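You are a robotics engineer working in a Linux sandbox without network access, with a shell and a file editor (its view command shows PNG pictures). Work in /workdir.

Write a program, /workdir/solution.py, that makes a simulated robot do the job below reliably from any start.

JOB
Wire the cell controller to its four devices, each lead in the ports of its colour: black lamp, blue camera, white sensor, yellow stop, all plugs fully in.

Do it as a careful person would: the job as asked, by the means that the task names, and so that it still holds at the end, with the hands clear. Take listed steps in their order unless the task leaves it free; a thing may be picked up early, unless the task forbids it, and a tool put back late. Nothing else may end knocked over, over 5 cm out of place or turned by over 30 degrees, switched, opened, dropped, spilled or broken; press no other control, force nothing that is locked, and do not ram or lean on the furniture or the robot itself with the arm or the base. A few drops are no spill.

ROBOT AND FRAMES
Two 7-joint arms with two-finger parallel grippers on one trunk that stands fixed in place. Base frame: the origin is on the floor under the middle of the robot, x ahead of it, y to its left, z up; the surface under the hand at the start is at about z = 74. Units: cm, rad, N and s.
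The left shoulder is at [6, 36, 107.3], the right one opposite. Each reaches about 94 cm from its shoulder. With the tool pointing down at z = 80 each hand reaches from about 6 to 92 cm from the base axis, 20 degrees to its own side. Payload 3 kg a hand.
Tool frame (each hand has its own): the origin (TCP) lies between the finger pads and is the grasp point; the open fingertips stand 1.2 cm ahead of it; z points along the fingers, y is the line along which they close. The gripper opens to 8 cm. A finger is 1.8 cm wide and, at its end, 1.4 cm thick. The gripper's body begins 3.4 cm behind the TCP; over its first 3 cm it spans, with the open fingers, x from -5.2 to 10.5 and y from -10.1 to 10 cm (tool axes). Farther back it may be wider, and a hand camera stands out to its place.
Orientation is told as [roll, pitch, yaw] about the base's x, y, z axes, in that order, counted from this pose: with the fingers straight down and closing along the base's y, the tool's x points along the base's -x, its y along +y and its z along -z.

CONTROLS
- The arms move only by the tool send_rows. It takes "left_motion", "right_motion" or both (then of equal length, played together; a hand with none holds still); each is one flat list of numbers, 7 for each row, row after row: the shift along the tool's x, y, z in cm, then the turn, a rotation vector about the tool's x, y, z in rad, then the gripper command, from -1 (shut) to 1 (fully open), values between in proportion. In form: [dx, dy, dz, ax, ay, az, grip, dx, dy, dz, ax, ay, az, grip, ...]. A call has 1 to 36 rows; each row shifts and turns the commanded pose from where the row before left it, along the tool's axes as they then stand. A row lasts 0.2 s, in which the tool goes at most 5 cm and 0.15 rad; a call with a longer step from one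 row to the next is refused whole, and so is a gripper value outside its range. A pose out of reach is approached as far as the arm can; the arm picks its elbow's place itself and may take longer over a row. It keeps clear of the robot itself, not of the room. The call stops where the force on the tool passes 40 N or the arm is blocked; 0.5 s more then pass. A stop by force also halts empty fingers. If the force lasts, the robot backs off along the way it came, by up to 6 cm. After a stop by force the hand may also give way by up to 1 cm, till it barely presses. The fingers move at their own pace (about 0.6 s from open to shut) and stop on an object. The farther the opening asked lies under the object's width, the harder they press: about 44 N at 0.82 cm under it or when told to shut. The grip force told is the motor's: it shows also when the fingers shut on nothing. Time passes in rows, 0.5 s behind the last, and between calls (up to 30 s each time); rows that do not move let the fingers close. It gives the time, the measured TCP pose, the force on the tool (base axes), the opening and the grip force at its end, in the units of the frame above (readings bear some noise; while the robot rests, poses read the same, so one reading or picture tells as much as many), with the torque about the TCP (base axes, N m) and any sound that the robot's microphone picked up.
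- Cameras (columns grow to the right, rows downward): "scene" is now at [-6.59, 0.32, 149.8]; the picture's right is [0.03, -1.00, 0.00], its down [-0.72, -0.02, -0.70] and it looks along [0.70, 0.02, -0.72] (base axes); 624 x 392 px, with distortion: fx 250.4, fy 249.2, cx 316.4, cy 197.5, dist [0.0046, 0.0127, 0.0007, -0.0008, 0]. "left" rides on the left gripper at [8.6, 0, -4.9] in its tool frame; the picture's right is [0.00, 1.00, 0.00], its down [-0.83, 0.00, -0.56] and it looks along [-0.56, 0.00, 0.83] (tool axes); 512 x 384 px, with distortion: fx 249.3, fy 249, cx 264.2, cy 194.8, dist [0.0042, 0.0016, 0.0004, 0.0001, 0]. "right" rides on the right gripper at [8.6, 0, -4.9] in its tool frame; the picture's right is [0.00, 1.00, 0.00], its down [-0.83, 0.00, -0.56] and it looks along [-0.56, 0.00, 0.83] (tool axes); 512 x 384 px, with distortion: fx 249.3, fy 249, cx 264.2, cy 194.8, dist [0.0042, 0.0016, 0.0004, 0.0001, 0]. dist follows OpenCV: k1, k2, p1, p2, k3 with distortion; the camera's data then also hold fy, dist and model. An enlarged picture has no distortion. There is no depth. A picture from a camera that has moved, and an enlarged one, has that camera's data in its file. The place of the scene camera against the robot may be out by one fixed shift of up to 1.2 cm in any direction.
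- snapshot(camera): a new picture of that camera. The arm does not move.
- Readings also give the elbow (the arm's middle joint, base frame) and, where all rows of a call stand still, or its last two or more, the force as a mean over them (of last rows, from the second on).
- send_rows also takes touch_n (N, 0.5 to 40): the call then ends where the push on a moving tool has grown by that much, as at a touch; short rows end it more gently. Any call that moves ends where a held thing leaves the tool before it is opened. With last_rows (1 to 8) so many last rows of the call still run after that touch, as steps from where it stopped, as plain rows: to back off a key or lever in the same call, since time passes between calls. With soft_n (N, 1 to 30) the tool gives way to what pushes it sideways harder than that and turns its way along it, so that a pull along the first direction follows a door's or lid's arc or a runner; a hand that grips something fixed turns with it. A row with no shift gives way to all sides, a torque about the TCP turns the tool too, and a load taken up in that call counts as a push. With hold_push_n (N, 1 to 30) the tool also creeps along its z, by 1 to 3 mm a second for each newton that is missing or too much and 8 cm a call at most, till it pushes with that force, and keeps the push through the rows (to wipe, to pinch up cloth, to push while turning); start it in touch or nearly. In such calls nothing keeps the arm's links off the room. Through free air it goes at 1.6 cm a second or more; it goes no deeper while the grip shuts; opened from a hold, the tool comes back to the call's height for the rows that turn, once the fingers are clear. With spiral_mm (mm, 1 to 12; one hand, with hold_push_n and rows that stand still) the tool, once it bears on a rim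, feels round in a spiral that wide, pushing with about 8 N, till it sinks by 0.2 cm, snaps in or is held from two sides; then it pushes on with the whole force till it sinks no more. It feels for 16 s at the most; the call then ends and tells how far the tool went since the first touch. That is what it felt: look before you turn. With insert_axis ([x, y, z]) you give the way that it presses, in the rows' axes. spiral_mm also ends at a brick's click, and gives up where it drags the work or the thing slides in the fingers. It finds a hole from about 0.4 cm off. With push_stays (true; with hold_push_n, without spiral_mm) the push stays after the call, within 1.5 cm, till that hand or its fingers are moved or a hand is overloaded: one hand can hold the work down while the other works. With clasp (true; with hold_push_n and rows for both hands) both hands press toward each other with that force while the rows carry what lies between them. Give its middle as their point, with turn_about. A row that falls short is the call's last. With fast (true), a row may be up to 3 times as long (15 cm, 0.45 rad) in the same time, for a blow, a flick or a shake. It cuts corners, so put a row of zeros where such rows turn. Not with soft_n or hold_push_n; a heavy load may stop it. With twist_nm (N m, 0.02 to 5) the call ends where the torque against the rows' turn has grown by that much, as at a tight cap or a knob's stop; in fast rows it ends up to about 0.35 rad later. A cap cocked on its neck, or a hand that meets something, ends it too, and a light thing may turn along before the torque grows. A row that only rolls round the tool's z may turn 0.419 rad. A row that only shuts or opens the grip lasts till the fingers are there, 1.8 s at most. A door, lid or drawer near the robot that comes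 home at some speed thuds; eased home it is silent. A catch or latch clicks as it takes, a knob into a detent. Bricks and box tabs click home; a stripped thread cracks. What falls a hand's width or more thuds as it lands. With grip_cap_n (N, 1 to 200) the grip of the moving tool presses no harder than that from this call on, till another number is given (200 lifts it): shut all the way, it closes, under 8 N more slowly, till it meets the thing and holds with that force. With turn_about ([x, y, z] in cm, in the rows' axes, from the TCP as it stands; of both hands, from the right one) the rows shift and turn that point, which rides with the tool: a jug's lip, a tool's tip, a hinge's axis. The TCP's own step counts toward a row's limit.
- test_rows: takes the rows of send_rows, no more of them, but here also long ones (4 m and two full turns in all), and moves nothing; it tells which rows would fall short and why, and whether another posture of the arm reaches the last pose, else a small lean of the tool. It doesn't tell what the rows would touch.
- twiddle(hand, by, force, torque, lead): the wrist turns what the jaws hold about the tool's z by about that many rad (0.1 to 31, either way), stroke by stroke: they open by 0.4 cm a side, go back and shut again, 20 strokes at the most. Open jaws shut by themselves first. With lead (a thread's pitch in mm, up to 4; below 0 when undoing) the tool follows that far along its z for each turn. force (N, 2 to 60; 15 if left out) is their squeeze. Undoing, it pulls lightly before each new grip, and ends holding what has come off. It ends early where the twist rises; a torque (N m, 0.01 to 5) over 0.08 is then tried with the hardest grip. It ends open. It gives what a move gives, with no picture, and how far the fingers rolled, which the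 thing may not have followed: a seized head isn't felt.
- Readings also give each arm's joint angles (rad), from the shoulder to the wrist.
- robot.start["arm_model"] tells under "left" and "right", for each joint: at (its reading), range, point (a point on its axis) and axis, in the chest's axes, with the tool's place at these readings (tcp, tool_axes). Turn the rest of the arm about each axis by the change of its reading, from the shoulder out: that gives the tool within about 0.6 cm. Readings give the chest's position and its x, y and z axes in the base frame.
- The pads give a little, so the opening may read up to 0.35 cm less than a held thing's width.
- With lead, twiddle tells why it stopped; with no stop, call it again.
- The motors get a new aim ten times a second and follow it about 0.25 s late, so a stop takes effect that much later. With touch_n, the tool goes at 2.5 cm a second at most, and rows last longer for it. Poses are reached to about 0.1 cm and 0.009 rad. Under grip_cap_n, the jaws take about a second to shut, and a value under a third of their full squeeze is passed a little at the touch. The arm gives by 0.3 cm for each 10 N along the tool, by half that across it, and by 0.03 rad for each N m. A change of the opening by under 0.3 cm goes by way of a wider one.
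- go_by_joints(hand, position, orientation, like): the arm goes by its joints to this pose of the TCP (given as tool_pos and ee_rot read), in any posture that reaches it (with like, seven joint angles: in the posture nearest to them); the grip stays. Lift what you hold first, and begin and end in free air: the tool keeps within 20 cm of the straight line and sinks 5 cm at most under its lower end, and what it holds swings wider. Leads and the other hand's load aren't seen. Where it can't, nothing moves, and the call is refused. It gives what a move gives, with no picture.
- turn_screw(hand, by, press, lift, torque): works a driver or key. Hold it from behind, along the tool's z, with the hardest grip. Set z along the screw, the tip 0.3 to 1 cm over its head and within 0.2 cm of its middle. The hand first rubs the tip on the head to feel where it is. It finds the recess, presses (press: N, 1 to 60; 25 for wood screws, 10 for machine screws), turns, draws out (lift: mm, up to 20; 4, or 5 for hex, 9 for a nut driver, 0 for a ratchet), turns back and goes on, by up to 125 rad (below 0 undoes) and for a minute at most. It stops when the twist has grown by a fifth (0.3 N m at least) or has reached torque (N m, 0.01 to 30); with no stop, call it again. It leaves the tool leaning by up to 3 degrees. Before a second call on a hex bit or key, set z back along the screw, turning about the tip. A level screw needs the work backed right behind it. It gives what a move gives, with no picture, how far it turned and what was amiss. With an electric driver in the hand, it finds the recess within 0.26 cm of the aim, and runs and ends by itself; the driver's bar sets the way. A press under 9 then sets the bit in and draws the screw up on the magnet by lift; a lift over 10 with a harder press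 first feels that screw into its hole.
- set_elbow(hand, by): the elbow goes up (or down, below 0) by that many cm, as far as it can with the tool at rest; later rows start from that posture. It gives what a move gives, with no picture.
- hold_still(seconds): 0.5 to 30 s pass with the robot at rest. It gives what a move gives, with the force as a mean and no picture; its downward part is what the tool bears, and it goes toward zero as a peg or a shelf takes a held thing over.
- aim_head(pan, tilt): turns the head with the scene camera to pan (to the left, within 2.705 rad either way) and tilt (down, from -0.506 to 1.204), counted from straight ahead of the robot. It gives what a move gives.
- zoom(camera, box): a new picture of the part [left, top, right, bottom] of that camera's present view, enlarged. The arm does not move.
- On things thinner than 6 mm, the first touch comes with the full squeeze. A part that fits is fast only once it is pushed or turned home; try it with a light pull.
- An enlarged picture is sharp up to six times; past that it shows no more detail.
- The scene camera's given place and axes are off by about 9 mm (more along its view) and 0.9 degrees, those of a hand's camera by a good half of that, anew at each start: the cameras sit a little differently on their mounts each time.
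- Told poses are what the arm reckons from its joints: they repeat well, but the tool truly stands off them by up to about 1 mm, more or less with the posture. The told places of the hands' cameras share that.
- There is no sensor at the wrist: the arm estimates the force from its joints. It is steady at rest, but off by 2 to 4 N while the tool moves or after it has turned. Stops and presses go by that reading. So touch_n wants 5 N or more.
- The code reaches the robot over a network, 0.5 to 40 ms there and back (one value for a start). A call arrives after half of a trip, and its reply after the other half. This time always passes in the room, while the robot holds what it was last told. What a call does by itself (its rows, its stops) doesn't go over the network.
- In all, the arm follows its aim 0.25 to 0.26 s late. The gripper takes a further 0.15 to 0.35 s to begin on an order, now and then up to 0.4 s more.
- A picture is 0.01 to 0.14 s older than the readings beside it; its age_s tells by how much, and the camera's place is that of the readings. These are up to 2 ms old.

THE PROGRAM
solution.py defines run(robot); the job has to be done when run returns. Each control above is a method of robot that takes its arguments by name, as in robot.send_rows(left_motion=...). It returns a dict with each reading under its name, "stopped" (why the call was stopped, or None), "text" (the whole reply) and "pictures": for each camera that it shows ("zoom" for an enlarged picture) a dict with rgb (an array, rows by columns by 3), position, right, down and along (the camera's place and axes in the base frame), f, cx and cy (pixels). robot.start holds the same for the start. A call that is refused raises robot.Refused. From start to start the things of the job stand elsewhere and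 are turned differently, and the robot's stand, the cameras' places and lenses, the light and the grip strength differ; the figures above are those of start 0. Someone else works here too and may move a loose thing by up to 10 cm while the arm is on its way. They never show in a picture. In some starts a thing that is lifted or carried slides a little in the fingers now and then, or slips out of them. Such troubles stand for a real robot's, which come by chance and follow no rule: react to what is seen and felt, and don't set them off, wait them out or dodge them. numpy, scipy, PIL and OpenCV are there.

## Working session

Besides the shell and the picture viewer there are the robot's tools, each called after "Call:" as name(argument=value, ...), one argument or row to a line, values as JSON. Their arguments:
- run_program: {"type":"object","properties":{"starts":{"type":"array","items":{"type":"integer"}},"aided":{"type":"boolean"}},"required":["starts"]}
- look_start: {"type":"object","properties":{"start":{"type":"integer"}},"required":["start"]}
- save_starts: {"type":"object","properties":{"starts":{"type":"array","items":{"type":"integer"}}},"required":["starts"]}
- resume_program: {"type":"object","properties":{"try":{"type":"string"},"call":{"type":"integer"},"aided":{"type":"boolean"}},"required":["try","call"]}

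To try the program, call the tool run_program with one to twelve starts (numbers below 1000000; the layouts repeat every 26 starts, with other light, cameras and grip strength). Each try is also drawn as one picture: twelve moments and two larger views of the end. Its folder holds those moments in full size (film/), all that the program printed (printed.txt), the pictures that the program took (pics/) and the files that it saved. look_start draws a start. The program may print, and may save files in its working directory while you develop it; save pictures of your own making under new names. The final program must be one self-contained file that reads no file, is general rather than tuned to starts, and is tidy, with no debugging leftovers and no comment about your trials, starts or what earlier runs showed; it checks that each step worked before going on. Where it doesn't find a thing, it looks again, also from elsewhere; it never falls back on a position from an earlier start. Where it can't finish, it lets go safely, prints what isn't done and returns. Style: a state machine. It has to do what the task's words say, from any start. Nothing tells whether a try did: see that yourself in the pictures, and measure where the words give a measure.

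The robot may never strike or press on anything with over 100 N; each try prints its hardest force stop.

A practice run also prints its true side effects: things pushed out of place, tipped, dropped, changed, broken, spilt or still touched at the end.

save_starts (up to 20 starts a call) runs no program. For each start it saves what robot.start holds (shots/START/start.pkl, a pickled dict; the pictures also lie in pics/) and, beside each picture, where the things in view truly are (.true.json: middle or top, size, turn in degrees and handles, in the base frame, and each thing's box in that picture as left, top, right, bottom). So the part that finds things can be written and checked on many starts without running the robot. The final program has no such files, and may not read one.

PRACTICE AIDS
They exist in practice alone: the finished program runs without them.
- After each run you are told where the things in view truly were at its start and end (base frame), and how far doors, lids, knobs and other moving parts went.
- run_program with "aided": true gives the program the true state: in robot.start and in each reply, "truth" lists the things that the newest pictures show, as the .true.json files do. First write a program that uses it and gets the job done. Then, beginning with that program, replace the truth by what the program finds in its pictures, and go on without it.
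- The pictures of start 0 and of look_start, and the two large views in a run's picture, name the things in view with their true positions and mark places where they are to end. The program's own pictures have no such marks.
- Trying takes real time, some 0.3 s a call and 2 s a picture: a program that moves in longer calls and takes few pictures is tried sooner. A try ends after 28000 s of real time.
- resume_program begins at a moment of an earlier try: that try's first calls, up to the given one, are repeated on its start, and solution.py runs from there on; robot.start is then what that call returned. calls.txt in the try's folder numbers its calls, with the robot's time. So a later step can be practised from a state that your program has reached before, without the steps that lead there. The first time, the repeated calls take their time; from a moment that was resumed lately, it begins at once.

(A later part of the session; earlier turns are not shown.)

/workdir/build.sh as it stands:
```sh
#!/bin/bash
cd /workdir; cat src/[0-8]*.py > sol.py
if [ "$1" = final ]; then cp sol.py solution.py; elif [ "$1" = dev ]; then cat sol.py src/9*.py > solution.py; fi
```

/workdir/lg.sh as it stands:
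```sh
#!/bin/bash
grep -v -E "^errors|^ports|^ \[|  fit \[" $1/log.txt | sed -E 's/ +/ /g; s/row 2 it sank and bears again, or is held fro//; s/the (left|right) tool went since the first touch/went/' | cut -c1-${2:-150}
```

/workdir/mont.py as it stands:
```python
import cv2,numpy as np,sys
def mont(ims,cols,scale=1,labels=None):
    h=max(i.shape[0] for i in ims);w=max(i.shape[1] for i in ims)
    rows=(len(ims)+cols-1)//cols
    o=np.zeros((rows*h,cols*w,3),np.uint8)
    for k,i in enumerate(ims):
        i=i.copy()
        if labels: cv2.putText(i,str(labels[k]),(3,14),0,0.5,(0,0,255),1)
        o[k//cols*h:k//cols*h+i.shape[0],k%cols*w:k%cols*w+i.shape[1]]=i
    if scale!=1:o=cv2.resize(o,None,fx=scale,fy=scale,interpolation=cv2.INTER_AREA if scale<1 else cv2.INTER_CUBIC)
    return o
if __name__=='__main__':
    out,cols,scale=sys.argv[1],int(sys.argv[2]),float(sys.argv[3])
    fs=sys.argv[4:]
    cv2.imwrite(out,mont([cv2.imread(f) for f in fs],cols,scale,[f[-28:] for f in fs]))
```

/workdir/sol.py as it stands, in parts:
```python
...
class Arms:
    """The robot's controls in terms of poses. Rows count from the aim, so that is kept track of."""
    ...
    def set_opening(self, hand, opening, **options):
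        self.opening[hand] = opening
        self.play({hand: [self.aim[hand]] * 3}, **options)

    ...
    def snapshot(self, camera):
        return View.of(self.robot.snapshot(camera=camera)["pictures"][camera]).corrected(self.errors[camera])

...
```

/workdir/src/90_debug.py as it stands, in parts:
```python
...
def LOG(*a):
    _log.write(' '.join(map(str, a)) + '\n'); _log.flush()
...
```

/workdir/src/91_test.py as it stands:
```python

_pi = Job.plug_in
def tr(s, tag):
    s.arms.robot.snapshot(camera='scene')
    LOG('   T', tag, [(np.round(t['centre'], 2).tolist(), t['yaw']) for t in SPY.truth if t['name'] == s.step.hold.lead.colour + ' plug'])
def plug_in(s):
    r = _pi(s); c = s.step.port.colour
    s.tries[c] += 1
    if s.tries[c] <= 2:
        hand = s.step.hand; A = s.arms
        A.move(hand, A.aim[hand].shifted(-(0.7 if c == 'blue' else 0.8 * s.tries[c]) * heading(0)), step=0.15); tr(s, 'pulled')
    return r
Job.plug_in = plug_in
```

Call:
resume_program(
  try="024_start75",
  call=249,
  aided=true,
)

```text
start 75: the program crashed; ended at 627 s after 125 calls; force stops 0; side effects: cell yellow lead a is still touched; picture: runs/032_start75/film.png
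truly, at the start (base frame, cm): yellow lead middle [51.2, -14.4, 74.3]; yellow plug middle [44.6, 9.7, 74.7], turned 15.0 degrees; yellow plug middle [57.5, -38.6, 74.7], turned -165.0 degrees; blue lead middle [53.9, -6.2, 74.3]; blue plug middle [50.9, 17.7, 74.7], turned 8.0 degrees; blue plug middle [57.3, -30.2, 74.7], turned -172.0 degrees; black lead middle [69.7, 4.0, 74.3]; black plug middle [63.5, 27.1, 74.7], turned 17.0 degrees; black plug middle [75.6, -19.3, 74.7], turned -165.0 degrees; white lead middle [65.4, -4.2, 74.3]; white plug middle [64.1, 19.7, 74.7], turned 4.0 degrees; white plug middle [67.1, -28.1, 74.7], turned -177.0 degrees; palm cover middle [57.0, -57.9, 74.4], turned -2.0 degrees; thumb nut middle [67.5, -56.5, 74.7], turned 90.0 degrees; thumb nut middle [73.7, -56.5, 74.7], turned 90.0 degrees
truly, at the end (base frame, cm): yellow lead middle [64.1, -21.4, 76.2]; yellow plug middle [76.2, -8.0, 78.0], turned -91.0 degrees; yellow plug middle [76.0, -35.0, 78.0], turned -90.0 degrees; blue lead middle [63.2, 9.6, 76.3]; blue plug middle [75.6, 15.0, 78.0], turned -90.0 degrees; blue plug middle [75.6, 3.7, 78.0], turned -90.0 degrees; black lead middle [64.5, 11.7, 76.4]; black plug middle [75.5, 25.0, 78.0], turned 101.0 degrees; black plug middle [75.5, -2.0, 78.0], turned -104.0 degrees; white lead middle [63.4, -19.4, 75.8]; white plug middle [75.4, -13.7, 78.0], turned -90.0 degrees; white plug middle [75.4, -25.0, 78.0], turned -90.0 degrees
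Traceback (most recent call last):
  File "solution.py", line 1427, in run
    JOB.run()
    ~~~~~~~^^
  File "solution.py", line 1090, in run
    state = state()
  File "solution.py", line 1405, in g
    r = f(s)
  File "solution.py", line 1253, in press_home
    self.arms.push_in(hand, ahead)
    ~~~~~~~~~~~~~~~~~^^^^^^^^^^^^^
  File "solution.py", line 1387, in g
    LOG('     fit [' * usual, '    %s' % name, ('SNAP' if r else 'NO SNAP' if JOB.step else 'press'), off, s.gap(h), s.readings[h + '_force'], '%.0fs' % (SPY.t - t))
        ~~~~~~~~~~~~~^~~~~~~
TypeError: can't multiply sequence by non-int of type 'numpy.bool'
```

```bash
cd /workdir && grep -E "_in |!!" $(ls -d runs/*_start75 | tail -1)/log.txt | sed -E 's/ +/ /g'
```

```text
#7 t=396 plug_in blue left d=0.0 [45.78 20.14 1.5 ] -> [74.78 15.16 -0. ] 
 fit [ feel_in SNAP [ 0.01 -0.14 0.19] 1.62 [-2.3, 0.0, 0.9] 4s
#27 t=430 plug_in blue left d=0.0 [ 46.58 -18.06 -1.95] -> [74.78 3.85 -0. ] 
 fit [ feel_in SNAP [-0.19 -0.13 0.18] 1.62 [0.4, 0.4, -0.9] 4s
#47 t=464 plug_in yellow right d=0.0 [ 39.38 -36.66 -1.48] -> [ 74.78 -34.93 -0. ] 
 fit [ feel_in SNAP [-0.14 -0.04 0.25] 1.62 [-0.5, 0.1, -2.0] 10s
#67 t=503 plug_in yellow right d=0.0 [42.58 -3.66 2.02] -> [74.78 -7.85 -0. ] 
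 fit [ feel_in SNAP [-0.01 -0.1 0.25] 1.62 [0.0, -0.3, 0.3] 9s
 fit [ push_in press [-0.3 -0.08 0.06] 1.33 [0.8, -2.7, 0.1] 2s
 fit [ push_in press [ 0.05 -0.09 0.15] 1.62 [-0.6, -2.5, 0.1] 3s
 fit [ push_in press [ 0.03 -0.16 0.18] 1.62 [-0.9, 0.7, -0.3] 3s
 fit [ push_in press [-0.38 -0.09 0.02] 1.33 [-0.8, -0.1, -0.2] 2s
```

```bash
cd /workdir && mv src/91_test.py test_pull.py.txt && sed -i "s/'     fit \[' \* usual/'     fit [' * bool(usual)/" src/90_debug.py && ./build.sh dev && python3 -c "import solution"
```

```text
(no output)
```

Call:
run_program(
  starts=[183,184,185,186,191,195,198,199,201,202,203,205],
)

```text
start 183: the program ran to its end; ended at 637 s after 377 calls; force stops 0; side effects: none; picture: runs/033_start183/film.png
truly, at the start (base frame, cm): yellow lead middle [66.4, -13.1, 74.3]; yellow plug middle [71.2, 11.4, 74.7], turned -10.0 degrees; yellow plug middle [60.4, -37.4, 74.7], turned 167.0 degrees; blue lead middle [53.9, -1.6, 74.3]; blue plug middle [57.5, 22.3, 74.7], turned -8.0 degrees; blue plug middle [50.6, -25.5, 74.7], turned 172.0 degrees; black lead middle [63.7, 2.0, 74.3]; black plug middle [61.5, 25.9, 74.7], turned 5.0 degrees; black plug middle [65.7, -21.9, 74.9], turned -175.0 degrees; white lead middle [73.0, -0.3, 74.3]; white plug middle [76.0, 23.5, 74.7], turned -7.0 degrees; white plug middle [70.3, -24.1, 74.7], turned 173.0 degrees
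truly, at the end (base frame, cm): yellow lead middle [64.5, -16.5, 76.2]; yellow plug middle [76.5, -3.0, 78.0], turned -90.0 degrees; yellow plug middle [76.5, -30.0, 78.0], turned -90.0 degrees; blue lead middle [63.3, 14.7, 75.9]; blue plug middle [75.6, 20.0, 78.0], turned -90.0 degrees; blue plug middle [75.6, 8.7, 78.0], turned -89.0 degrees; black lead middle [64.6, 16.5, 75.9]; black plug middle [75.5, 30.0, 78.0], turned -90.0 degrees; black plug middle [75.5, 3.0, 78.0], turned -89.0 degrees; white lead middle [63.4, -14.5, 75.7]; white plug middle [75.4, -8.7, 78.0], turned -90.0 degrees; white plug middle [75.4, -20.0, 78.0], turned -89.0 degrees; palm cover middle [57.0, -52.9, 74.4], turned -2.0 degrees; thumb nut middle [67.5, -51.5, 74.7], turned 90.0 degrees; gripper palm middle [55.7, -65.0, 76.0], turned -87.0 degrees; thumb nut middle [73.7, -51.5, 74.7], turned 90.0 degrees
carry: stopped in row 5 (right hand): the held thing left the tool; the commanded pose is now the me
All eight plugs are in.
steps 18 setbacks 1

start 184: the program ran to its end; ended at 568 s after 330 calls; force stops 0; side effects: none; picture: runs/033_start184/film.png
truly, at the start (base frame, cm): yellow lead middle [51.6, 2.5, 74.3]; yellow plug middle [52.6, 27.5, 74.7], turned -3.0 degrees; yellow plug middle [50.2, -22.5, 74.7], turned 177.0 degrees; blue lead middle [67.5, 9.1, 74.4]; blue plug middle [73.6, 32.4, 74.7], turned -6.0 degrees; blue plug middle [60.9, -14.1, 74.7], turned 166.0 degrees; black lead middle [68.0, -12.5, 74.4]; black plug middle [72.4, 10.8, 74.7], turned -3.0 degrees; black plug middle [62.3, -35.8, 74.7], turned 168.0 degrees; white lead middle [69.6, 3.4, 74.3]; white plug middle [66.9, 26.9, 74.7], turned 0.0 degrees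; white plug middle [72.3, -20.3, 74.7], turned -174.0 degrees; palm cover middle [57.0, -52.9, 74.4], turned -2.0 degrees; thumb nut middle [67.5, -51.5, 74.7], turned 90.0 degrees
truly, at the end (base frame, cm): yellow lead middle [64.5, -16.5, 76.3]; yellow plug middle [76.5, -3.0, 78.0], turned -90.0 degrees; yellow plug middle [76.5, -30.0, 78.0], turned -90.0 degrees; blue lead middle [63.3, 14.8, 75.9]; blue plug middle [75.6, 20.0, 78.0], turned -90.0 degrees; blue plug middle [75.6, 8.7, 78.1], turned -90.0 degrees; black lead middle [64.6, 16.5, 75.9]; black plug middle [75.5, 30.0, 78.0], turned -90.0 degrees; black plug middle [75.5, 3.0, 78.0], turned -90.0 degrees; white lead middle [63.4, -14.4, 75.8]; white plug middle [75.4, -8.7, 78.0], turned -90.0 degrees; white plug middle [75.4, -20.0, 78.0], turned -90.0 degrees; palm cover middle [57.0, -52.9, 74.4], turned -2.0 degrees; thumb nut middle [67.5, -51.5, 74.7], turned 90.0 degrees; gripper palm middle [55.7, -65.0, 76.0], turned -87.0 degrees; thumb nut middle [73.7, -51.5, 74.7], turned 90.0 degrees
All eight plugs are in.
steps 14 setbacks 0

start 185: the program ran to its end; ended at 604 s after 357 calls; force stops 0; side effects: none; picture: runs/033_start185/film.png
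truly, at the start (base frame, cm): yellow lead middle [50.0, 2.5, 74.3]; yellow plug middle [50.7, 27.5, 74.7], turned -2.0 degrees; yellow plug middle [48.9, -22.4, 74.7], turned 178.0 degrees; blue lead middle [70.1, 13.4, 74.3]; blue plug middle [66.4, 37.1, 74.7], turned 5.0 degrees; blue plug middle [75.3, -10.2, 74.7], turned -169.0 degrees; black lead middle [60.5, 1.9, 74.3]; black plug middle [60.6, 25.9, 74.7], turned -1.0 degrees; black plug middle [60.1, -22.1, 74.7], turned 179.0 degrees; white lead middle [69.0, 1.8, 74.4]; white plug middle [72.8, 25.4, 74.7], turned -11.0 degrees; white plug middle [66.7, -22.0, 74.7], turned 175.0 degrees; thumb nut middle [67.5, -46.5, 74.7], turned 90.0 degrees; palm cover middle [57.0, -47.9, 74.4], turned -2.0 degrees; thumb nut middle [73.7, -46.5, 74.7], turned 90.0 degrees; left gripper finger middle [69.8, -54.9, 75.6], turned -90.0 degrees
truly, at the end (base frame, cm): yellow lead middle [64.5, -11.5, 76.2]; yellow plug middle [76.5, 2.0, 78.0], turned -90.0 degrees; yellow plug middle [76.5, -25.0, 78.0], turned -90.0 degrees; blue lead middle [63.4, 19.6, 75.7]; blue plug middle [75.6, 25.0, 78.0], turned -90.0 degrees; blue plug middle [75.6, 13.7, 78.0], turned -90.0 degrees; black lead middle [64.5, 21.6, 76.2]; black plug middle [75.5, 35.0, 78.0], turned -90.0 degrees; black plug middle [75.5, 8.0, 78.0], turned -90.0 degrees; white lead middle [63.4, -9.5, 75.7]; white plug middle [75.4, -3.7, 78.0], turned -90.0 degrees; white plug middle [75.5, -15.0, 78.0], turned -90.0 degrees; palm cover middle [57.0, -47.9, 74.4], turned -2.0 degrees; gripper palm middle [55.7, -60.0, 76.0], turned -87.0 degrees; thumb nut middle [67.5, -46.5, 74.7], turned 90.0 degrees; left gripper finger middle [69.8, -54.9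, 75.6], turned -90.0 degrees
All eight plugs are in.
steps 17 setbacks 0

start 186: the program ran to its end; ended at 614 s after 360 calls; force stops 0; side effects: none; picture: runs/033_start186/film.png
truly, at the start (base frame, cm): yellow lead middle [58.6, -16.7, 74.4]; yellow plug middle [51.5, 7.2, 74.7], turned 10.0 degrees; yellow plug middle [64.9, -40.8, 74.7], turned -170.0 degrees; blue lead middle [56.8, -5.0, 74.3]; blue plug middle [58.9, 19.0, 74.7], turned -4.0 degrees; blue plug middle [55.2, -29.1, 74.7], turned 176.0 degrees; black lead middle [67.7, 7.7, 74.3]; black plug middle [71.2, 31.4, 74.7], turned -9.0 degrees; black plug middle [63.9, -16.0, 74.7], turned 171.0 degrees; white lead middle [67.8, -8.8, 74.3]; white plug middle [70.9, 14.9, 74.7], turned -11.0 degrees; white plug middle [65.9, -32.7, 74.7], turned 175.0 degrees; palm cover middle [57.0, -57.9, 74.4], turned -2.0 degrees
truly, at the end (base frame, cm): yellow lead middle [64.5, -21.5, 76.2]; yellow plug middle [76.5, -8.0, 78.0], turned -90.0 degrees; yellow plug middle [76.5, -35.0, 78.0], turned -91.0 degrees; blue lead middle [63.3, 9.7, 75.9]; blue plug middle [75.6, 15.0, 78.0], turned -90.0 degrees; blue plug middle [75.6, 3.7, 78.0], turned -90.0 degrees; black lead middle [64.6, 11.5, 75.9]; black plug middle [75.5, 25.0, 78.0], turned -90.0 degrees; black plug middle [75.5, -2.0, 78.0], turned -90.0 degrees; white lead middle [63.4, -19.5, 75.7]; white plug middle [75.4, -13.7, 78.0], turned -90.0 degrees; white plug middle [75.4, -25.0, 78.0], turned -90.0 degrees; palm cover middle [57.0, -57.9, 74.4], turned -2.0 degrees; thumb nut middle [67.5, -56.5, 74.7], turned 90.0 degrees; gripper palm middle [55.7, -70.0, 76.0], turned -87.0 degrees; thumb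 nut middle [73.7, -56.5, 74.7], turned 90.0 degrees
All eight plugs are in.
steps 16 setbacks 0

start 191: the program ran to its end; ended at 553 s after 317 calls; force stops 0; side effects: none; picture: runs/033_start191/film.png
truly, at the start (base frame, cm): yellow lead middle [51.5, 3.3, 74.3]; yellow plug middle [50.1, 28.3, 74.7], turned 3.0 degrees; yellow plug middle [52.5, -21.7, 74.7], turned -177.0 degrees; blue lead middle [62.2, 8.4, 74.3]; blue plug middle [63.8, 32.5, 74.7], turned -4.0 degrees; blue plug middle [60.8, -15.7, 74.7], turned 176.0 degrees; black lead middle [68.1, -9.6, 74.5]; black plug middle [58.5, 12.4, 74.7], turned 23.0 degrees; black plug middle [75.8, -32.2, 74.7], turned -167.0 degrees; white lead middle [72.4, -9.9, 74.3]; white plug middle [75.0, 13.7, 74.7], turned -2.0 degrees; white plug middle [69.1, -33.3, 74.7], turned 179.0 degrees
truly, at the end (base frame, cm): yellow lead middle [64.5, -21.6, 76.2]; yellow plug middle [76.5, -8.0, 78.0], turned -90.0 degrees; yellow plug middle [76.5, -35.0, 78.0], turned -90.0 degrees; blue lead middle [63.4, 9.5, 75.8]; blue plug middle [75.6, 15.0, 78.0], turned -90.0 degrees; blue plug middle [75.6, 3.7, 78.0], turned -90.0 degrees; black lead middle [64.5, 11.5, 76.3]; black plug middle [75.5, 25.0, 78.0], turned -90.0 degrees; black plug middle [75.4, -2.0, 78.1], turned -89.0 degrees; white lead middle [63.4, -19.4, 75.7]; white plug middle [75.4, -13.7, 78.0], turned -90.0 degrees; white plug middle [75.4, -25.0, 78.0], turned -90.0 degrees; palm cover middle [57.0, -57.9, 74.4], turned -2.0 degrees; thumb nut middle [67.5, -56.5, 74.7], turned 90.0 degrees; thumb nut middle [73.7, -56.5, 74.7], turned 90.0 degrees; gripper palm middle [55.7, -70.0, 76.0], turned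 -87.0 degrees
All eight plugs are in.
steps 14 setbacks 0

start 195: the program ran to its end; ended at 602 s after 335 calls; force stops 0; side effects: none; picture: runs/033_start195/film.png
truly, at the start (base frame, cm): yellow lead middle [67.4, -12.9, 74.3]; yellow plug middle [73.3, 11.4, 74.7], turned -16.0 degrees; yellow plug middle [61.2, -37.2, 74.7], turned 169.0 degrees; blue lead middle [64.0, -6.7, 74.4]; blue plug middle [60.3, 17.1, 74.7], turned 9.0 degrees; blue plug middle [69.1, -30.3, 74.7], turned -168.0 degrees; black lead middle [69.3, 7.6, 74.4]; black plug middle [74.6, 30.8, 74.7], turned -9.0 degrees; black plug middle [59.3, -13.8, 74.7], turned 141.0 degrees; white lead middle [72.4, -1.4, 74.3]; white plug middle [71.9, 22.5, 74.8], turned 7.0 degrees; white plug middle [72.5, -25.3, 74.7], turned -180.0 degrees
truly, at the end (base frame, cm): yellow lead middle [64.5, -16.5, 76.2]; yellow plug middle [76.5, -3.0, 78.0], turned -90.0 degrees; yellow plug middle [76.5, -30.0, 78.0], turned -90.0 degrees; blue lead middle [63.4, 14.6, 75.7]; blue plug middle [75.6, 20.0, 78.0], turned -90.0 degrees; blue plug middle [75.6, 8.7, 78.0], turned -90.0 degrees; black lead middle [64.5, 16.4, 76.2]; black plug middle [75.5, 30.0, 78.0], turned -90.0 degrees; black plug middle [75.5, 3.0, 78.1], turned -90.0 degrees; white lead middle [63.4, -14.5, 75.7]; white plug middle [75.4, -8.7, 78.0], turned -90.0 degrees; white plug middle [75.4, -20.0, 78.0], turned -90.0 degrees; palm cover middle [57.0, -52.9, 74.4], turned -2.0 degrees; thumb nut middle [67.5, -51.5, 74.7], turned 90.0 degrees; gripper palm middle [55.7, -65.0, 76.0], turned -87.0 degrees; thumb nut middle [73.7, -51.5, 74.7], turned 90.0 degrees
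All eight plugs are in.
steps 15 setbacks 0

start 198: the program ran to its end; ended at 569 s after 332 calls; force stops 0; side effects: none; picture: runs/033_start198/film.png
truly, at the start (base frame, cm): yellow lead middle [50.7, 1.7, 74.3]; yellow plug middle [49.8, 26.6, 74.7], turned 2.0 degrees; yellow plug middle [51.2, -23.3, 74.7], turned -178.0 degrees; blue lead middle [69.9, -8.4, 74.3]; blue plug middle [75.9, 14.9, 74.7], turned -13.0 degrees; blue plug middle [65.0, -32.0, 74.7], turned 166.0 degrees; black lead middle [64.4, 1.4, 74.3]; black plug middle [63.7, 25.4, 74.7], turned 1.0 degrees; black plug middle [64.8, -22.5, 74.7], turned -179.0 degrees; white lead middle [72.8, 4.6, 74.4]; white plug middle [69.8, 27.9, 74.7], turned -4.0 degrees; white plug middle [75.1, -18.9, 74.7], turned 170.0 degrees; thumb nut middle [67.5, -51.5, 74.7], turned 90.0 degrees
truly, at the end (base frame, cm): yellow lead middle [64.6, -16.5, 75.9]; yellow plug middle [76.5, -3.0, 78.0], turned -90.0 degrees; yellow plug middle [76.5, -30.0, 78.0], turned -89.0 degrees; blue lead middle [63.4, 14.5, 75.7]; blue plug middle [75.6, 20.0, 78.0], turned -90.0 degrees; blue plug middle [75.6, 8.7, 78.0], turned -90.0 degrees; black lead middle [64.5, 16.5, 76.2]; black plug middle [75.5, 30.0, 78.0], turned -90.0 degrees; black plug middle [75.5, 3.0, 78.0], turned -90.0 degrees; white lead middle [63.3, -14.7, 75.9]; white plug middle [75.4, -8.7, 78.0], turned -90.0 degrees; white plug middle [75.4, -20.0, 78.0], turned -90.0 degrees; palm cover middle [57.0, -52.9, 74.4], turned -2.0 degrees; thumb nut middle [67.5, -51.5, 74.7], turned 90.0 degrees; gripper palm middle [55.7, -65.0, 76.0], turned -87.0 degrees; thumb nut middle [73.7, -51.5, 74.7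], turned 90.0 degrees
All eight plugs are in.
steps 15 setbacks 0

start 199: the program ran to its end; ended at 642 s after 374 calls; force stops 0; side effects: none; picture: runs/033_start199/film.png
truly, at the start (base frame, cm): yellow lead middle [56.3, -14.7, 74.3]; yellow plug middle [55.9, 10.3, 74.7], turned 1.0 degrees; yellow plug middle [56.3, -39.7, 74.7], turned -179.0 degrees; blue lead middle [70.5, 8.3, 74.4]; blue plug middle [67.6, 32.3, 74.7], turned 6.0 degrees; blue plug middle [75.5, -15.3, 74.7], turned -166.0 degrees; black lead middle [62.0, 7.1, 74.3]; black plug middle [62.7, 31.1, 74.7], turned -2.0 degrees; black plug middle [61.0, -16.8, 74.7], turned 178.0 degrees; white lead middle [72.0, -7.5, 74.3]; white plug middle [73.6, 16.3, 74.7], turned -3.0 degrees; white plug middle [70.8, -31.5, 74.7], turned 178.0 degrees; palm cover middle [57.0, -52.9, 74.4], turned -2.0 degrees; thumb nut middle [67.5, -51.5, 74.7], turned 90.0 degrees
truly, at the end (base frame, cm): yellow lead middle [64.5, -16.5, 76.2]; yellow plug middle [76.5, -3.0, 78.0], turned -90.0 degrees; yellow plug middle [76.5, -29.9, 78.0], turned -91.0 degrees; blue lead middle [63.4, 14.6, 75.8]; blue plug middle [75.6, 20.1, 78.0], turned -90.0 degrees; blue plug middle [75.6, 8.7, 78.0], turned -90.0 degrees; black lead middle [64.4, 16.5, 76.3]; black plug middle [75.4, 30.0, 78.0], turned -90.0 degrees; black plug middle [75.5, 3.0, 78.0], turned -90.0 degrees; white lead middle [63.4, -14.4, 75.7]; white plug middle [75.4, -8.6, 78.0], turned -90.0 degrees; white plug middle [75.4, -19.9, 78.0], turned -90.0 degrees; palm cover middle [57.0, -52.9, 74.4], turned -2.0 degrees; thumb nut middle [67.5, -51.5, 74.7], turned 90.0 degrees; gripper palm middle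 [55.7, -65.0, 76.0], turned -87.0 degrees; thumb nut middle [73.7, -51.5, 74.7], turned 90.0 degrees
All eight plugs are in.
steps 18 setbacks 0

start 201: the program ran to its end; ended at 635 s after 374 calls; force stops 0; side effects: none; picture: runs/033_start201/film.png
truly, at the start (base frame, cm): yellow lead middle [49.8, -3.3, 74.3]; yellow plug middle [45.0, 21.2, 74.7], turned 11.0 degrees; yellow plug middle [54.3, -27.9, 74.7], turned -169.0 degrees; blue lead middle [54.0, 5.3, 74.3]; blue plug middle [50.9, 29.2, 74.7], turned 8.0 degrees; blue plug middle [57.4, -18.7, 74.7], turned -172.0 degrees; black lead middle [68.4, 8.8, 74.4]; black plug middle [63.2, 32.1, 74.7], turned 9.0 degrees; black plug middle [73.0, -14.6, 74.7], turned -175.0 degrees; white lead middle [68.2, -8.9, 74.3]; white plug middle [70.1, 14.8, 74.7], turned -10.0 degrees; white plug middle [68.6, -32.8, 74.7], turned 177.0 degrees; thumb nut middle [67.5, -51.5, 74.7], turned 90.0 degrees; palm cover middle [57.0, -52.9, 74.4], turned -2.0 degrees; thumb nut middle [73.7, -51.5, 74.7], turned 90.0 degrees
truly, at the end (base frame, cm): yellow lead middle [64.5, -16.5, 76.1]; yellow plug middle [76.5, -3.0, 78.0], turned -90.0 degrees; yellow plug middle [76.5, -30.0, 78.0], turned -90.0 degrees; blue lead middle [63.2, 14.8, 76.2]; blue plug middle [75.6, 20.0, 78.0], turned -90.0 degrees; blue plug middle [75.6, 8.7, 78.0], turned -90.0 degrees; black lead middle [64.5, 16.5, 76.4]; black plug middle [75.5, 30.0, 78.0], turned -39.0 degrees; black plug middle [75.5, 3.0, 78.0], turned 97.0 degrees; white lead middle [63.3, -14.6, 75.6]; white plug middle [75.4, -8.7, 78.0], turned -90.0 degrees; white plug middle [75.4, -20.0, 77.9], turned -90.0 degrees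; palm cover middle [57.0, -52.9, 74.4], turned -2.0 degrees; thumb nut middle [67.5, -51.5, 74.7], turned 90.0 degrees; gripper palm middle [55.7, -65.0, 76.0], turned -87.0 degrees; thumb nut middle [73.7, -51.5, 74.7], turned 90.0 degrees
All eight plugs are in.
steps 17 setbacks 0

start 202: the program ran to its end; ended at 905 s after 523 calls; force stops 0; side effects: none; picture: runs/033_start202/film.png
truly, at the start (base frame, cm): yellow lead middle [49.8, 5.8, 74.3]; yellow plug middle [48.0, 30.8, 74.7], turned 4.0 degrees; yellow plug middle [51.3, -19.1, 74.7], turned -176.0 degrees; blue lead middle [69.6, 10.7, 74.3]; blue plug middle [67.5, 34.7, 74.7], turned 5.0 degrees; blue plug middle [72.0, -13.4, 74.7], turned -175.0 degrees; black lead middle [68.4, -7.2, 74.3]; black plug middle [62.8, 16.1, 74.7], turned 13.0 degrees; black plug middle [73.8, -30.6, 74.7], turned -167.0 degrees; white lead middle [67.4, -1.0, 74.3]; white plug middle [69.6, 22.8, 74.7], turned -5.0 degrees; white plug middle [65.5, -24.9, 74.7], turned 175.0 degrees; palm cover middle [57.0, -52.9, 74.4], turned -2.0 degrees; thumb nut middle [67.5, -51.5, 74.7], turned 90.0 degrees; thumb nut middle [73.7, -51.5, 74.7], turned 90.0 degrees
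truly, at the end (base frame, cm): yellow lead middle [64.4, -16.5, 76.8]; yellow plug middle [76.5, -3.0, 78.0], turned -90.0 degrees; yellow plug middle [76.5, -30.0, 78.0], turned -90.0 degrees; blue lead middle [63.4, 14.3, 75.7]; blue plug middle [75.6, 20.0, 78.0], turned -90.0 degrees; blue plug middle [75.6, 8.7, 78.0], turned -90.0 degrees; black lead middle [64.6, 16.6, 76.2]; black plug middle [75.4, 30.0, 78.1], turned -90.0 degrees; black plug middle [75.5, 3.0, 78.0], turned -90.0 degrees; white lead middle [63.0, -14.0, 76.5]; white plug middle [75.4, -8.6, 78.0], turned 90.0 degrees; white plug middle [75.5, -20.0, 78.0], turned 90.0 degrees; palm cover middle [57.0, -52.9, 74.4], turned -2.0 degrees; thumb nut middle [67.5, -51.5, 74.7], turned 90.0 degrees; gripper palm middle [55.7, -65.0, 76.0], turned -87.0 degrees; thumb nut middle [73.7, -51.5, 74.7], turned 90.0 degrees
take_hold: the fingers did not shut on the black lead alone
carry: stopped in row 5 (right hand): the held thing left the tool; the commanded pose is now the me
All eight plugs are in.
steps 25 setbacks 2

start 203: the program ran to its end; ended at 615 s after 372 calls; force stops 0; side effects: none; picture: runs/033_start203/film.png
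truly, at the start (base frame, cm): yellow lead middle [54.2, -7.1, 74.3]; yellow plug middle [49.4, 17.4, 74.7], turned 11.0 degrees; yellow plug middle [58.8, -31.7, 74.7], turned -169.0 degrees; blue lead middle [71.6, -11.8, 74.3]; blue plug middle [75.6, 12.0, 74.7], turned -9.0 degrees; blue plug middle [68.1, -35.7, 74.7], turned 171.0 degrees; black lead middle [67.9, 9.1, 74.4]; black plug middle [62.4, 32.3, 74.7], turned 13.0 degrees; black plug middle [75.6, -13.4, 74.7], turned -158.0 degrees; white lead middle [70.8, 5.3, 74.4]; white plug middle [74.7, 28.9, 74.7], turned -9.0 degrees; white plug middle [67.2, -18.3, 74.7], turned 173.0 degrees; thumb nut middle [67.5, -51.5, 74.7], turned 90.0 degrees
truly, at the end (base frame, cm): yellow lead middle [64.5, -16.5, 76.2]; yellow plug middle [76.5, -3.0, 78.0], turned -90.0 degrees; yellow plug middle [76.5, -30.0, 78.0], turned -90.0 degrees; blue lead middle [63.4, 14.6, 75.7]; blue plug middle [75.6, 20.0, 78.0], turned -90.0 degrees; blue plug middle [75.6, 8.7, 78.0], turned -90.0 degrees; black lead middle [64.5, 16.5, 76.2]; black plug middle [75.5, 30.0, 78.0], turned -90.0 degrees; black plug middle [75.5, 3.0, 78.0], turned -90.0 degrees; white lead middle [63.4, -14.5, 75.7]; white plug middle [75.4, -8.7, 78.0], turned -90.0 degrees; white plug middle [75.5, -20.0, 78.0], turned -90.0 degrees; palm cover middle [57.0, -52.9, 74.4], turned -2.0 degrees; thumb nut middle [67.5, -51.5, 74.7], turned 90.0 degrees; gripper palm middle [55.7, -65.0, 76.0], turned -87.0 degrees; thumb nut middle [73.7, -51.5, 74.7], turned 90.0 degrees
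All eight plugs are in.
steps 18 setbacks 0

start 205: the program ran to its end; ended at 625 s after 362 calls; force stops 0; side effects: none; picture: runs/033_start205/film.png
truly, at the start (base frame, cm): yellow lead middle [51.2, -14.4, 74.3]; yellow plug middle [44.6, 9.7, 74.7], turned 15.0 degrees; yellow plug middle [57.5, -38.6, 74.7], turned -165.0 degrees; blue lead middle [53.9, -6.2, 74.3]; blue plug middle [50.9, 17.7, 74.7], turned 8.0 degrees; blue plug middle [57.3, -30.1, 74.7], turned -172.0 degrees; black lead middle [69.7, 4.0, 74.3]; black plug middle [63.5, 27.2, 74.7], turned 17.0 degrees; black plug middle [75.6, -19.2, 74.7], turned -165.0 degrees; white lead middle [65.4, -4.2, 74.3]; white plug middle [64.1, 19.7, 74.7], turned 4.0 degrees; white plug middle [67.1, -28.1, 74.7], turned -177.0 degrees
truly, at the end (base frame, cm): yellow lead middle [64.5, -21.4, 76.2]; yellow plug middle [76.5, -8.0, 78.0], turned -90.0 degrees; yellow plug middle [76.5, -34.9, 78.0], turned -91.0 degrees; blue lead middle [63.3, 9.7, 75.9]; blue plug middle [75.6, 15.0, 78.0], turned -90.0 degrees; blue plug middle [75.6, 3.7, 78.0], turned -89.0 degrees; black lead middle [64.6, 11.4, 75.9]; black plug middle [75.4, 25.0, 78.1], turned -90.0 degrees; black plug middle [75.5, -2.0, 78.0], turned -89.0 degrees; white lead middle [63.4, -19.5, 75.7]; white plug middle [75.5, -13.6, 78.0], turned -90.0 degrees; white plug middle [75.5, -25.0, 78.0], turned -90.0 degrees; palm cover middle [57.0, -57.9, 74.4], turned -2.0 degrees; thumb nut middle [67.5, -56.5, 74.7], turned 90.0 degrees; thumb nut middle [73.7, -56.5, 74.7], turned 90.0 degrees; gripper palm middle [55.7, -70.0, 76.0], turned -87.0 degrees
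All eight plugs are in.
steps 16 setbacks 0
```

```bash
cd /workdir && rm -rf src_033 && cp -r src src_033; for d in runs/033_*; do echo "== $d"; ./lg.sh $d 130 | grep -v -E "^#[0-9]+ t=|All eight"; done; ./lg.sh runs/033_start202 110 | grep -E "^#[0-9]+ t=" | head -18;  python3 mont.py v/a.png 5 0.56 runs/033_start202/map*.png
```

```text
== runs/033_start183
 #48 row 5 the held thing left the tool; the comma {} [49.5, -21.53, 83.7] [-1.2, -2.9, -3.5]
!! carry: stopped in row 5 (right hand): the held thing left the tool; the commanded pose is now the measured one
== runs/033_start184
== runs/033_start185
== runs/033_start186
== runs/033_start191
== runs/033_start195
== runs/033_start198
== runs/033_start199
== runs/033_start201
 gap 1.33 z 75.76
 gap 1.33 z 75.7
 gap 1.33 z 79.03
 gap 1.35 z 79.05
== runs/033_start202
 gap 0.0 z 75.74
!! take_hold: the fingers did not shut on the black lead alone
 no reach left hand: row 14 (row 14: the arm is stretched; short by 0.8 cm and 0.175 rad; another posture of the arm reache
 no reach right hand: row 4, 5 (row 4: joint 2, 7 at its end ; short by 6.1 cm and 0.017 rad; another
 #146 row 5 the held thing left the tool; the comma {} [56.28, -1.24, 83.62] [0.3, -1.5, -1.7]
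!! carry: stopped in row 5 (right hand): the held thing left the tool; the commanded pose is now the measured one
 no reach right hand: row 4, 5, 6 (row 4: joint 2, 7 at its end ; short by 1.6 cm and 0.07 rad; anoth
 no reach right hand: row 16 (row 16: the arm is stretched; short by 0.8 cm and 0.157 rad; another posture of the arm reach
 no reach left hand: row 17 (row 17: the arm is stretched; short by 0.8 cm and 0.157 rad; another posture of the arm reache
 no reach right hand: row 3, 4, 5 (row 3: joint 2, 7 at its end ; short by 0.4 cm and 0.017 rad; anot
== runs/033_start203
== runs/033_start205
 #268 None {'went': [0.32, -0.09, 0.14]} [73.89, -35.03, 79.12] [-9.3, 8.7, -1.3]
 feel_in NO SNAP [-0.97 -0.17 0.2 ] 1.62 [-9.3, 8.7, -1.3] 21s
 push_in SNAP [-0.08 -0.14 0.13] 1.62 [-2.7, 0.8, 3.3] 4s
#23 t=22 carry yellow right d=0.0 [ 51.37 -18. -1.43] -> [ 38.92 -19.31 -1.5 ] K<W B<W W<K 
#40 t=51 carry yellow left d=0.0 [47.95 26.8 1.24] -> [38.9 28.6 1.5] K<W B<W W<K 
#56 t=73 carry^ black left d=0.0 [62.96 16. 1.71] -> [45.4 36.3 1.5] K<W B<W W<K 
#71 t=99 carry^ black left d=8.0 [41.33 3.73 -2.3 ] -> [44.88 29.02 1.5 ] K<W B<W W<K Y<K 
#94 t=140 carry black right d=0.0 [43.17 -8.8 -1.92] -> [ 45.42 -15.31 -1.5 ] W<K 
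#119 t=171 carry^ white left d=0.0 [41.36 -3.81 -3.14] -> [51.9 36.3 1.5] W<K 
#138 t=213 carry white right d=0.0 [55.16 -3.4 4.18] -> [ 45.42 -19.31 4.78] K<W 
#153 t=240 carry white right d=0.0 [54.16 -2.4 4.08] -> [ 45.42 -19.31 4.78] K<W 
#171 t=274 carry white left d=0.0 [54.55 26.8 1.3 ] -> [45.4 29.2 1.5] K<W 
#189 t=302 carry^ black right d=0.0 [56.97 -9.6 4.17] -> [ 51.93 -36.3 -1.5 ] K<W 
#207 t=341 carry black left d=0.0 [58.36 9.4 1.44] -> [45.4 19.3 1.5] W<K 
#224 t=370 carry black right d=0.0 [ 51.97 -27.2 -1.5 ] -> [ 45.43 -29.01 -1.5 ] W<K 
#242 t=395 carry^ white left d=0.0 [52.76 12.2 -4.32] -> [51.9 36.3 1.5] W<K 
#260 t=436 carry black right d=0.0 [ 49.57 -22.2 -1.69] -> [ 45.43 -28.41 -1.5 ] 
#278 t=461 carry white right d=0.0 [56.76 -3. 4.17] -> [ 51.92 -15.3 4.78] 
#296 t=494 rake blue left d=4.0 [69.49 30.44 0. ] -> [60.95 30.44 0. ] 
#304 t=505 rake blue right d=4.0 [73.24 -7.94 0. ] -> [60.97 -7.95 0. ] 
#312 t=519 plug_in blue left d=0.0 [59.15 34.6 1.89] -> [74.75 19.97 0. ] 
```

View /workdir/v/a.png

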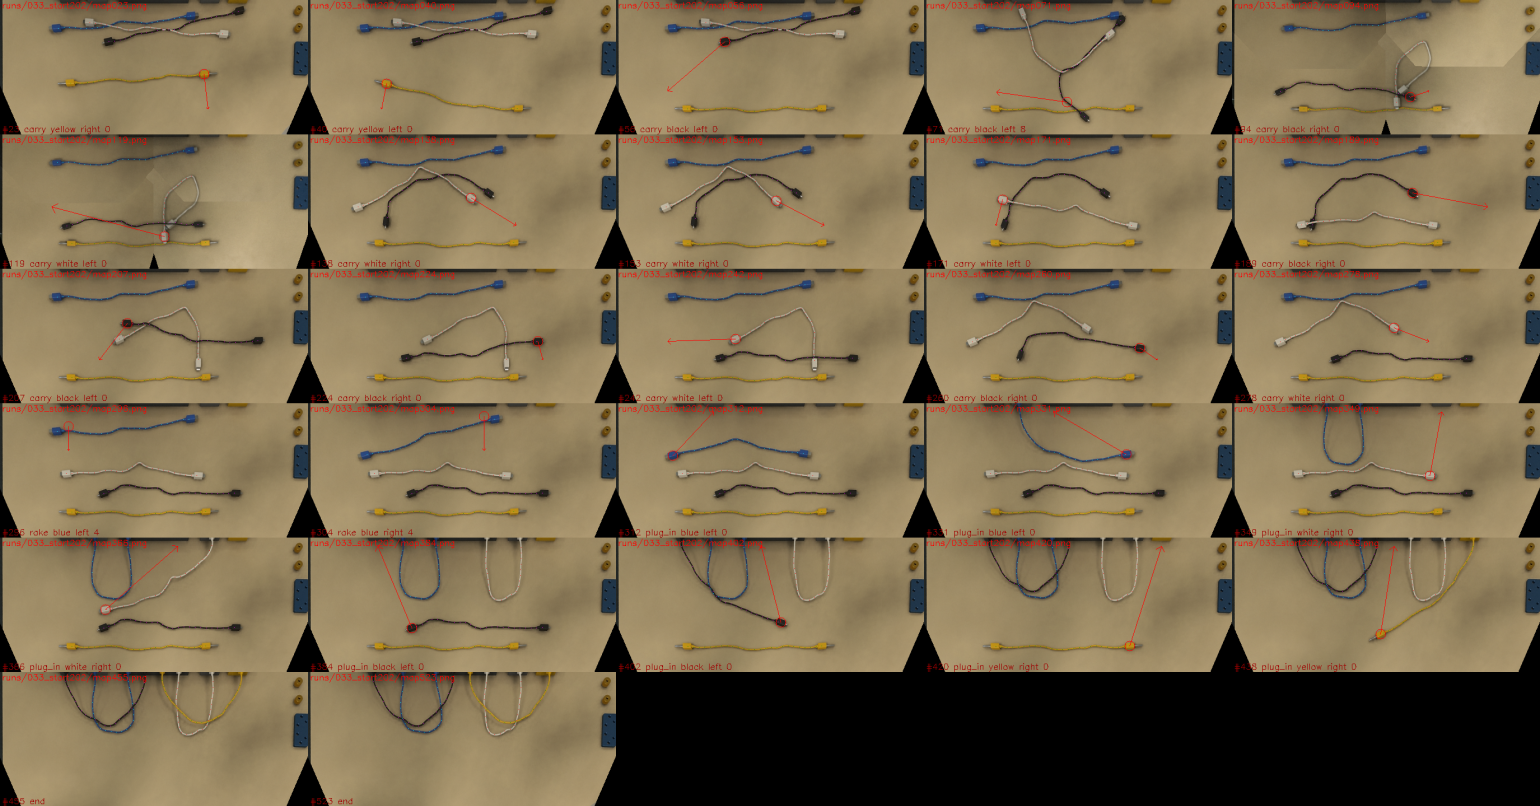

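```bash
cd /workdir && d=runs/033_start202; sed -n 55,68p $d/calls.txt | cut -c1-220; grep -A3 "^#56" $d/log.txt | cut -c1-160; ls $d/pics | tr '\n' ' ' | cut -c1-900; ls $d/*hover.pkl | head -4; cat t2.py | head -20
```

```text
55 73.4 s zoom
56 74.5 s test_rows
57 78.6 s send_rows
58 78.7 s zoom
59 79.7 s send_rows
60 80.9 s send_rows
61 81.8 s send_rows
62 85.0 s send_rows
63 86.1 s send_rows
64 87.6 s send_rows
65 88.7 s send_rows
66 90.1 s send_rows
67 94.0 s send_rows
68 99.2 s go_by_joints
#56 t=73 carry^ black left d=0.0  [62.96 16.    1.71] -> [45.4 36.3  1.5] K<W B<W W<K 
     fit [62.69 15.97 74.7   1.8   0.    0.  ] moved [-0.26 -0.04  0.09]  0.1s
     gap 0.0 z 75.74
!! take_hold: the fingers did not shut on the black lead alone
000_left.json 000_left.png 000_right.json 000_right.png 000_scene.json 000_scene.png 001_left.json 001_left.png 002_right.json 002_right.png 004_left.json 004_left.png 005_right.json 005_right.png 008_left.json 008_left.png 009_right.json 009_right.png 011_left.json 011_left.png 012_right.json 012_right.png 015_left.json 015_left.png 016_right.json 016_right.png 018_left.json 018_left.png 019_right.json 019_right.png 022_zoom.json 022_zoom.png 023_zoom.json 023_zoom.png 024_zoom.json 024_zoom.png 025_zoom.json 025_zoom.png 029_zoom.json 029_zoom.png 046_zoom.json 046_zoom.png 047_zoom.json 047_zoom.png 051_zoom.json 051_zoom.png 066_zoom.json 066_zoom.png 067_zoom.json 067_zoom.png 071_zoom.json 071_zoom.png 085_zoom.json 085_zoom.png 086_zoom.json 086_zoom.png 105_zoom.json 105_zoom.png 106_zoom.json 106_zoom.png 108_zoom.json 108_zoom.png 109_zoom.json 109_zoom.png 111_zoom.json 111_zo
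runs/033_start202/025_hover.pkl
runs/033_start202/042_hover.pkl
runs/033_start202/058_hover.pkl
runs/033_start202/096_hover.pkl
from tlib import *
import glob,sys
ims=[];E={}
for f in sorted(sum((glob.glob(d+'/*_hover.pkl') for d in sys.argv[1:]),[])):
    d=pickle.load(open(f,'rb'));v=View(**dict(d['view'],rgb=d['view']['rgb'].astype(np.float32)));c=d['colour']
    p=fit_plug(v,c,Pose.of(d['guess']));im=u8(v.rgb);bad=p is None
    tr=[t for t in d['truth'] or [] if t['name']==c+' plug']
    if p:
        m=plug_mask(v,p);cv2.drawContours(im,cv2.findContours(m,0,1)[0],-1,(255,0,0),1)
        if tr:
            tr=min(tr,key=lambda t:np.linalg.norm(t['centre']-p.position));y=np.radians(tr['yaw']+90)
            tab=np.median(v.rgb[m==0],axis=0);ev=colour_evidence(cv2.GaussianBlur(v.rgb,(0,0),1),tab,True)[c][m>0].mean()
            e=np.r_[(p.position-tr['centre']+heading(y)*(TIP_LENGTH[c]-1)/2)@turn('z',y),wrap(p.yaw-y),ev];E.setdefault(c,[]).append(e);bad=abs(e[:2]).max()>.3 or abs(e[3])>.08 or ev<.8
    if bad:print(f,c,p and e);ims.append(im[20:364,86:426])
for c in E:print(c,len(E[c]),np.mean(E[c],0),np.std(E[c],0))
if ims:show('v/a.png',mont(ims[:18],6,.75))
```

```bash
cd /workdir && cat > src/91_test.py <<'E'

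def run(robot):
    A = Arms(robot); ims = []
    def tr(tag):
        r = robot.snapshot(camera='left'); ims.append(r['pictures']['left']['rgb'])
        r2 = robot.snapshot(camera='scene')
        LOG('T', tag, A.readings['left_finger_gap'], A.readings['left_finger_force'], A.readings['left_force'], A.readings.get('heard'), [(t['name'][:3], np.round(t['centre'], 2).tolist(), t['yaw']) for t in r2['truth'] if t['name'] in ('black plug',)])
    tr('start')
    for o in (2.4, 2.0):
        A.set_opening('left', o, grip_cap_n=10); tr(o)
    A.set_opening('left', 0, grip_cap_n=10); tr('10')
    A.set_opening('left', 0, grip_cap_n=25); tr('25')
    A.set_opening('left', 0, grip_cap_n=200); tr('200')
    cv2.imwrite('g.png', np.vstack([np.hstack(ims[:3]), np.hstack(ims[3:])])[..., ::-1])
E
./build.sh dev
```

```text
(no output)
```

Call:
resume_program(
  try="033_start202",
  call=61,
  aided=true,
)

```text
start 202: the program ran to its end; ended at 90 s after 20 calls; force stops 1, the hardest at 40 N; side effects: cell black lead a is still touched; picture: runs/034_start202/film.png
truly, at the start (base frame, cm): yellow lead middle [49.8, 5.8, 74.3]; yellow plug middle [48.0, 30.8, 74.7], turned 4.0 degrees; yellow plug middle [51.3, -19.1, 74.7], turned -176.0 degrees; blue lead middle [69.6, 10.7, 74.3]; blue plug middle [67.5, 34.7, 74.7], turned 5.0 degrees; blue plug middle [72.0, -13.4, 74.7], turned -175.0 degrees; black lead middle [68.4, -7.2, 74.3]; black plug middle [62.8, 16.1, 74.7], turned 13.0 degrees; black plug middle [73.8, -30.6, 74.7], turned -167.0 degrees; white lead middle [67.4, -1.0, 74.3]; white plug middle [69.6, 22.8, 74.7], turned -5.0 degrees; white plug middle [65.5, -24.9, 74.7], turned 175.0 degrees; palm cover middle [57.0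, -52.9, 74.4], turned -2.0 degrees; thumb nut middle [67.5, -51.5, 74.7], turned 90.0 degrees; thumb nut middle [73.7, -51.5, 74.7], turned 90.0 degrees
truly, at the end (base frame, cm): yellow lead middle [38.9, 5.5, 74.3]; yellow plug middle [38.9, 30.5, 74.7], turned -1.0 degrees; yellow plug middle [39.0, -19.5, 74.7], turned -179.0 degrees; blue lead middle [69.6, 10.7, 74.3]; blue plug middle [67.6, 34.7, 74.7], turned 4.0 degrees; blue plug middle [72.0, -13.3, 74.7], turned -174.0 degrees; black lead middle [66.7, -6.0, 74.4]; black plug middle [62.4, 17.1, 74.7], turned 14.0 degrees; black plug middle [73.6, -28.4, 74.7], turned -157.0 degrees; white lead middle [65.8, 3.0, 74.6]; white plug middle [70.5, 26.0, 74.8], turned -23.0 degrees; white plug middle [66.7, -20.8, 74.7], turned -177.0 degrees; palm cover middle [57.0, -52.9, 74.4], turned -2.0 degrees; thumb nut middle [67.5, -51.5, 74.7], turned 90.0 degrees; gripper palm middle [55.7, -65.0, 76.0], turned -87.0 degrees; thumb nut middle [73.7, -51.5, 74.7], turned 90.0 degrees
```

```bash
cd /workdir && d=$(ls -d runs/*_start202 | tail -1); cat $d/log.txt; cp $d/g.png v/a.png
```

```text
T start 3.02 0.0 [0.8, 0.0, -0.5] None [('bla', [62.8, 16.1, 74.7], 13.0), ('bla', [73.8, -30.6, 74.7], -167.0)]
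T 2.4 2.43 0.0 [0.9, 0.1, -1.0] None [('bla', [62.8, 16.1, 74.7], 13.0), ('bla', [73.8, -30.6, 74.7], -167.0)]
T 2.0 2.12 0.1 [0.7, 0.0, -0.9] None [('bla', [62.8, 16.1, 74.7], 13.0), ('bla', [73.8, -30.6, 74.7], -167.0)]
T 10 1.64 9.0 [-1.7, -1.2, 0.8] None [('bla', [62.4, 17.1, 74.7], 14.0), ('bla', [73.6, -28.4, 74.7], -157.0)]
T 25 1.6 20.2 [-1.2, -0.3, 1.4] None [('bla', [62.4, 17.1, 74.7], 14.0), ('bla', [73.6, -28.4, 74.7], -157.0)]
T 200 1.58 35.9 [-1.3, 0.0, 1.6] None [('bla', [62.4, 17.1, 74.7], 14.0), ('bla', [73.6, -28.4, 74.7], -157.0)]
```

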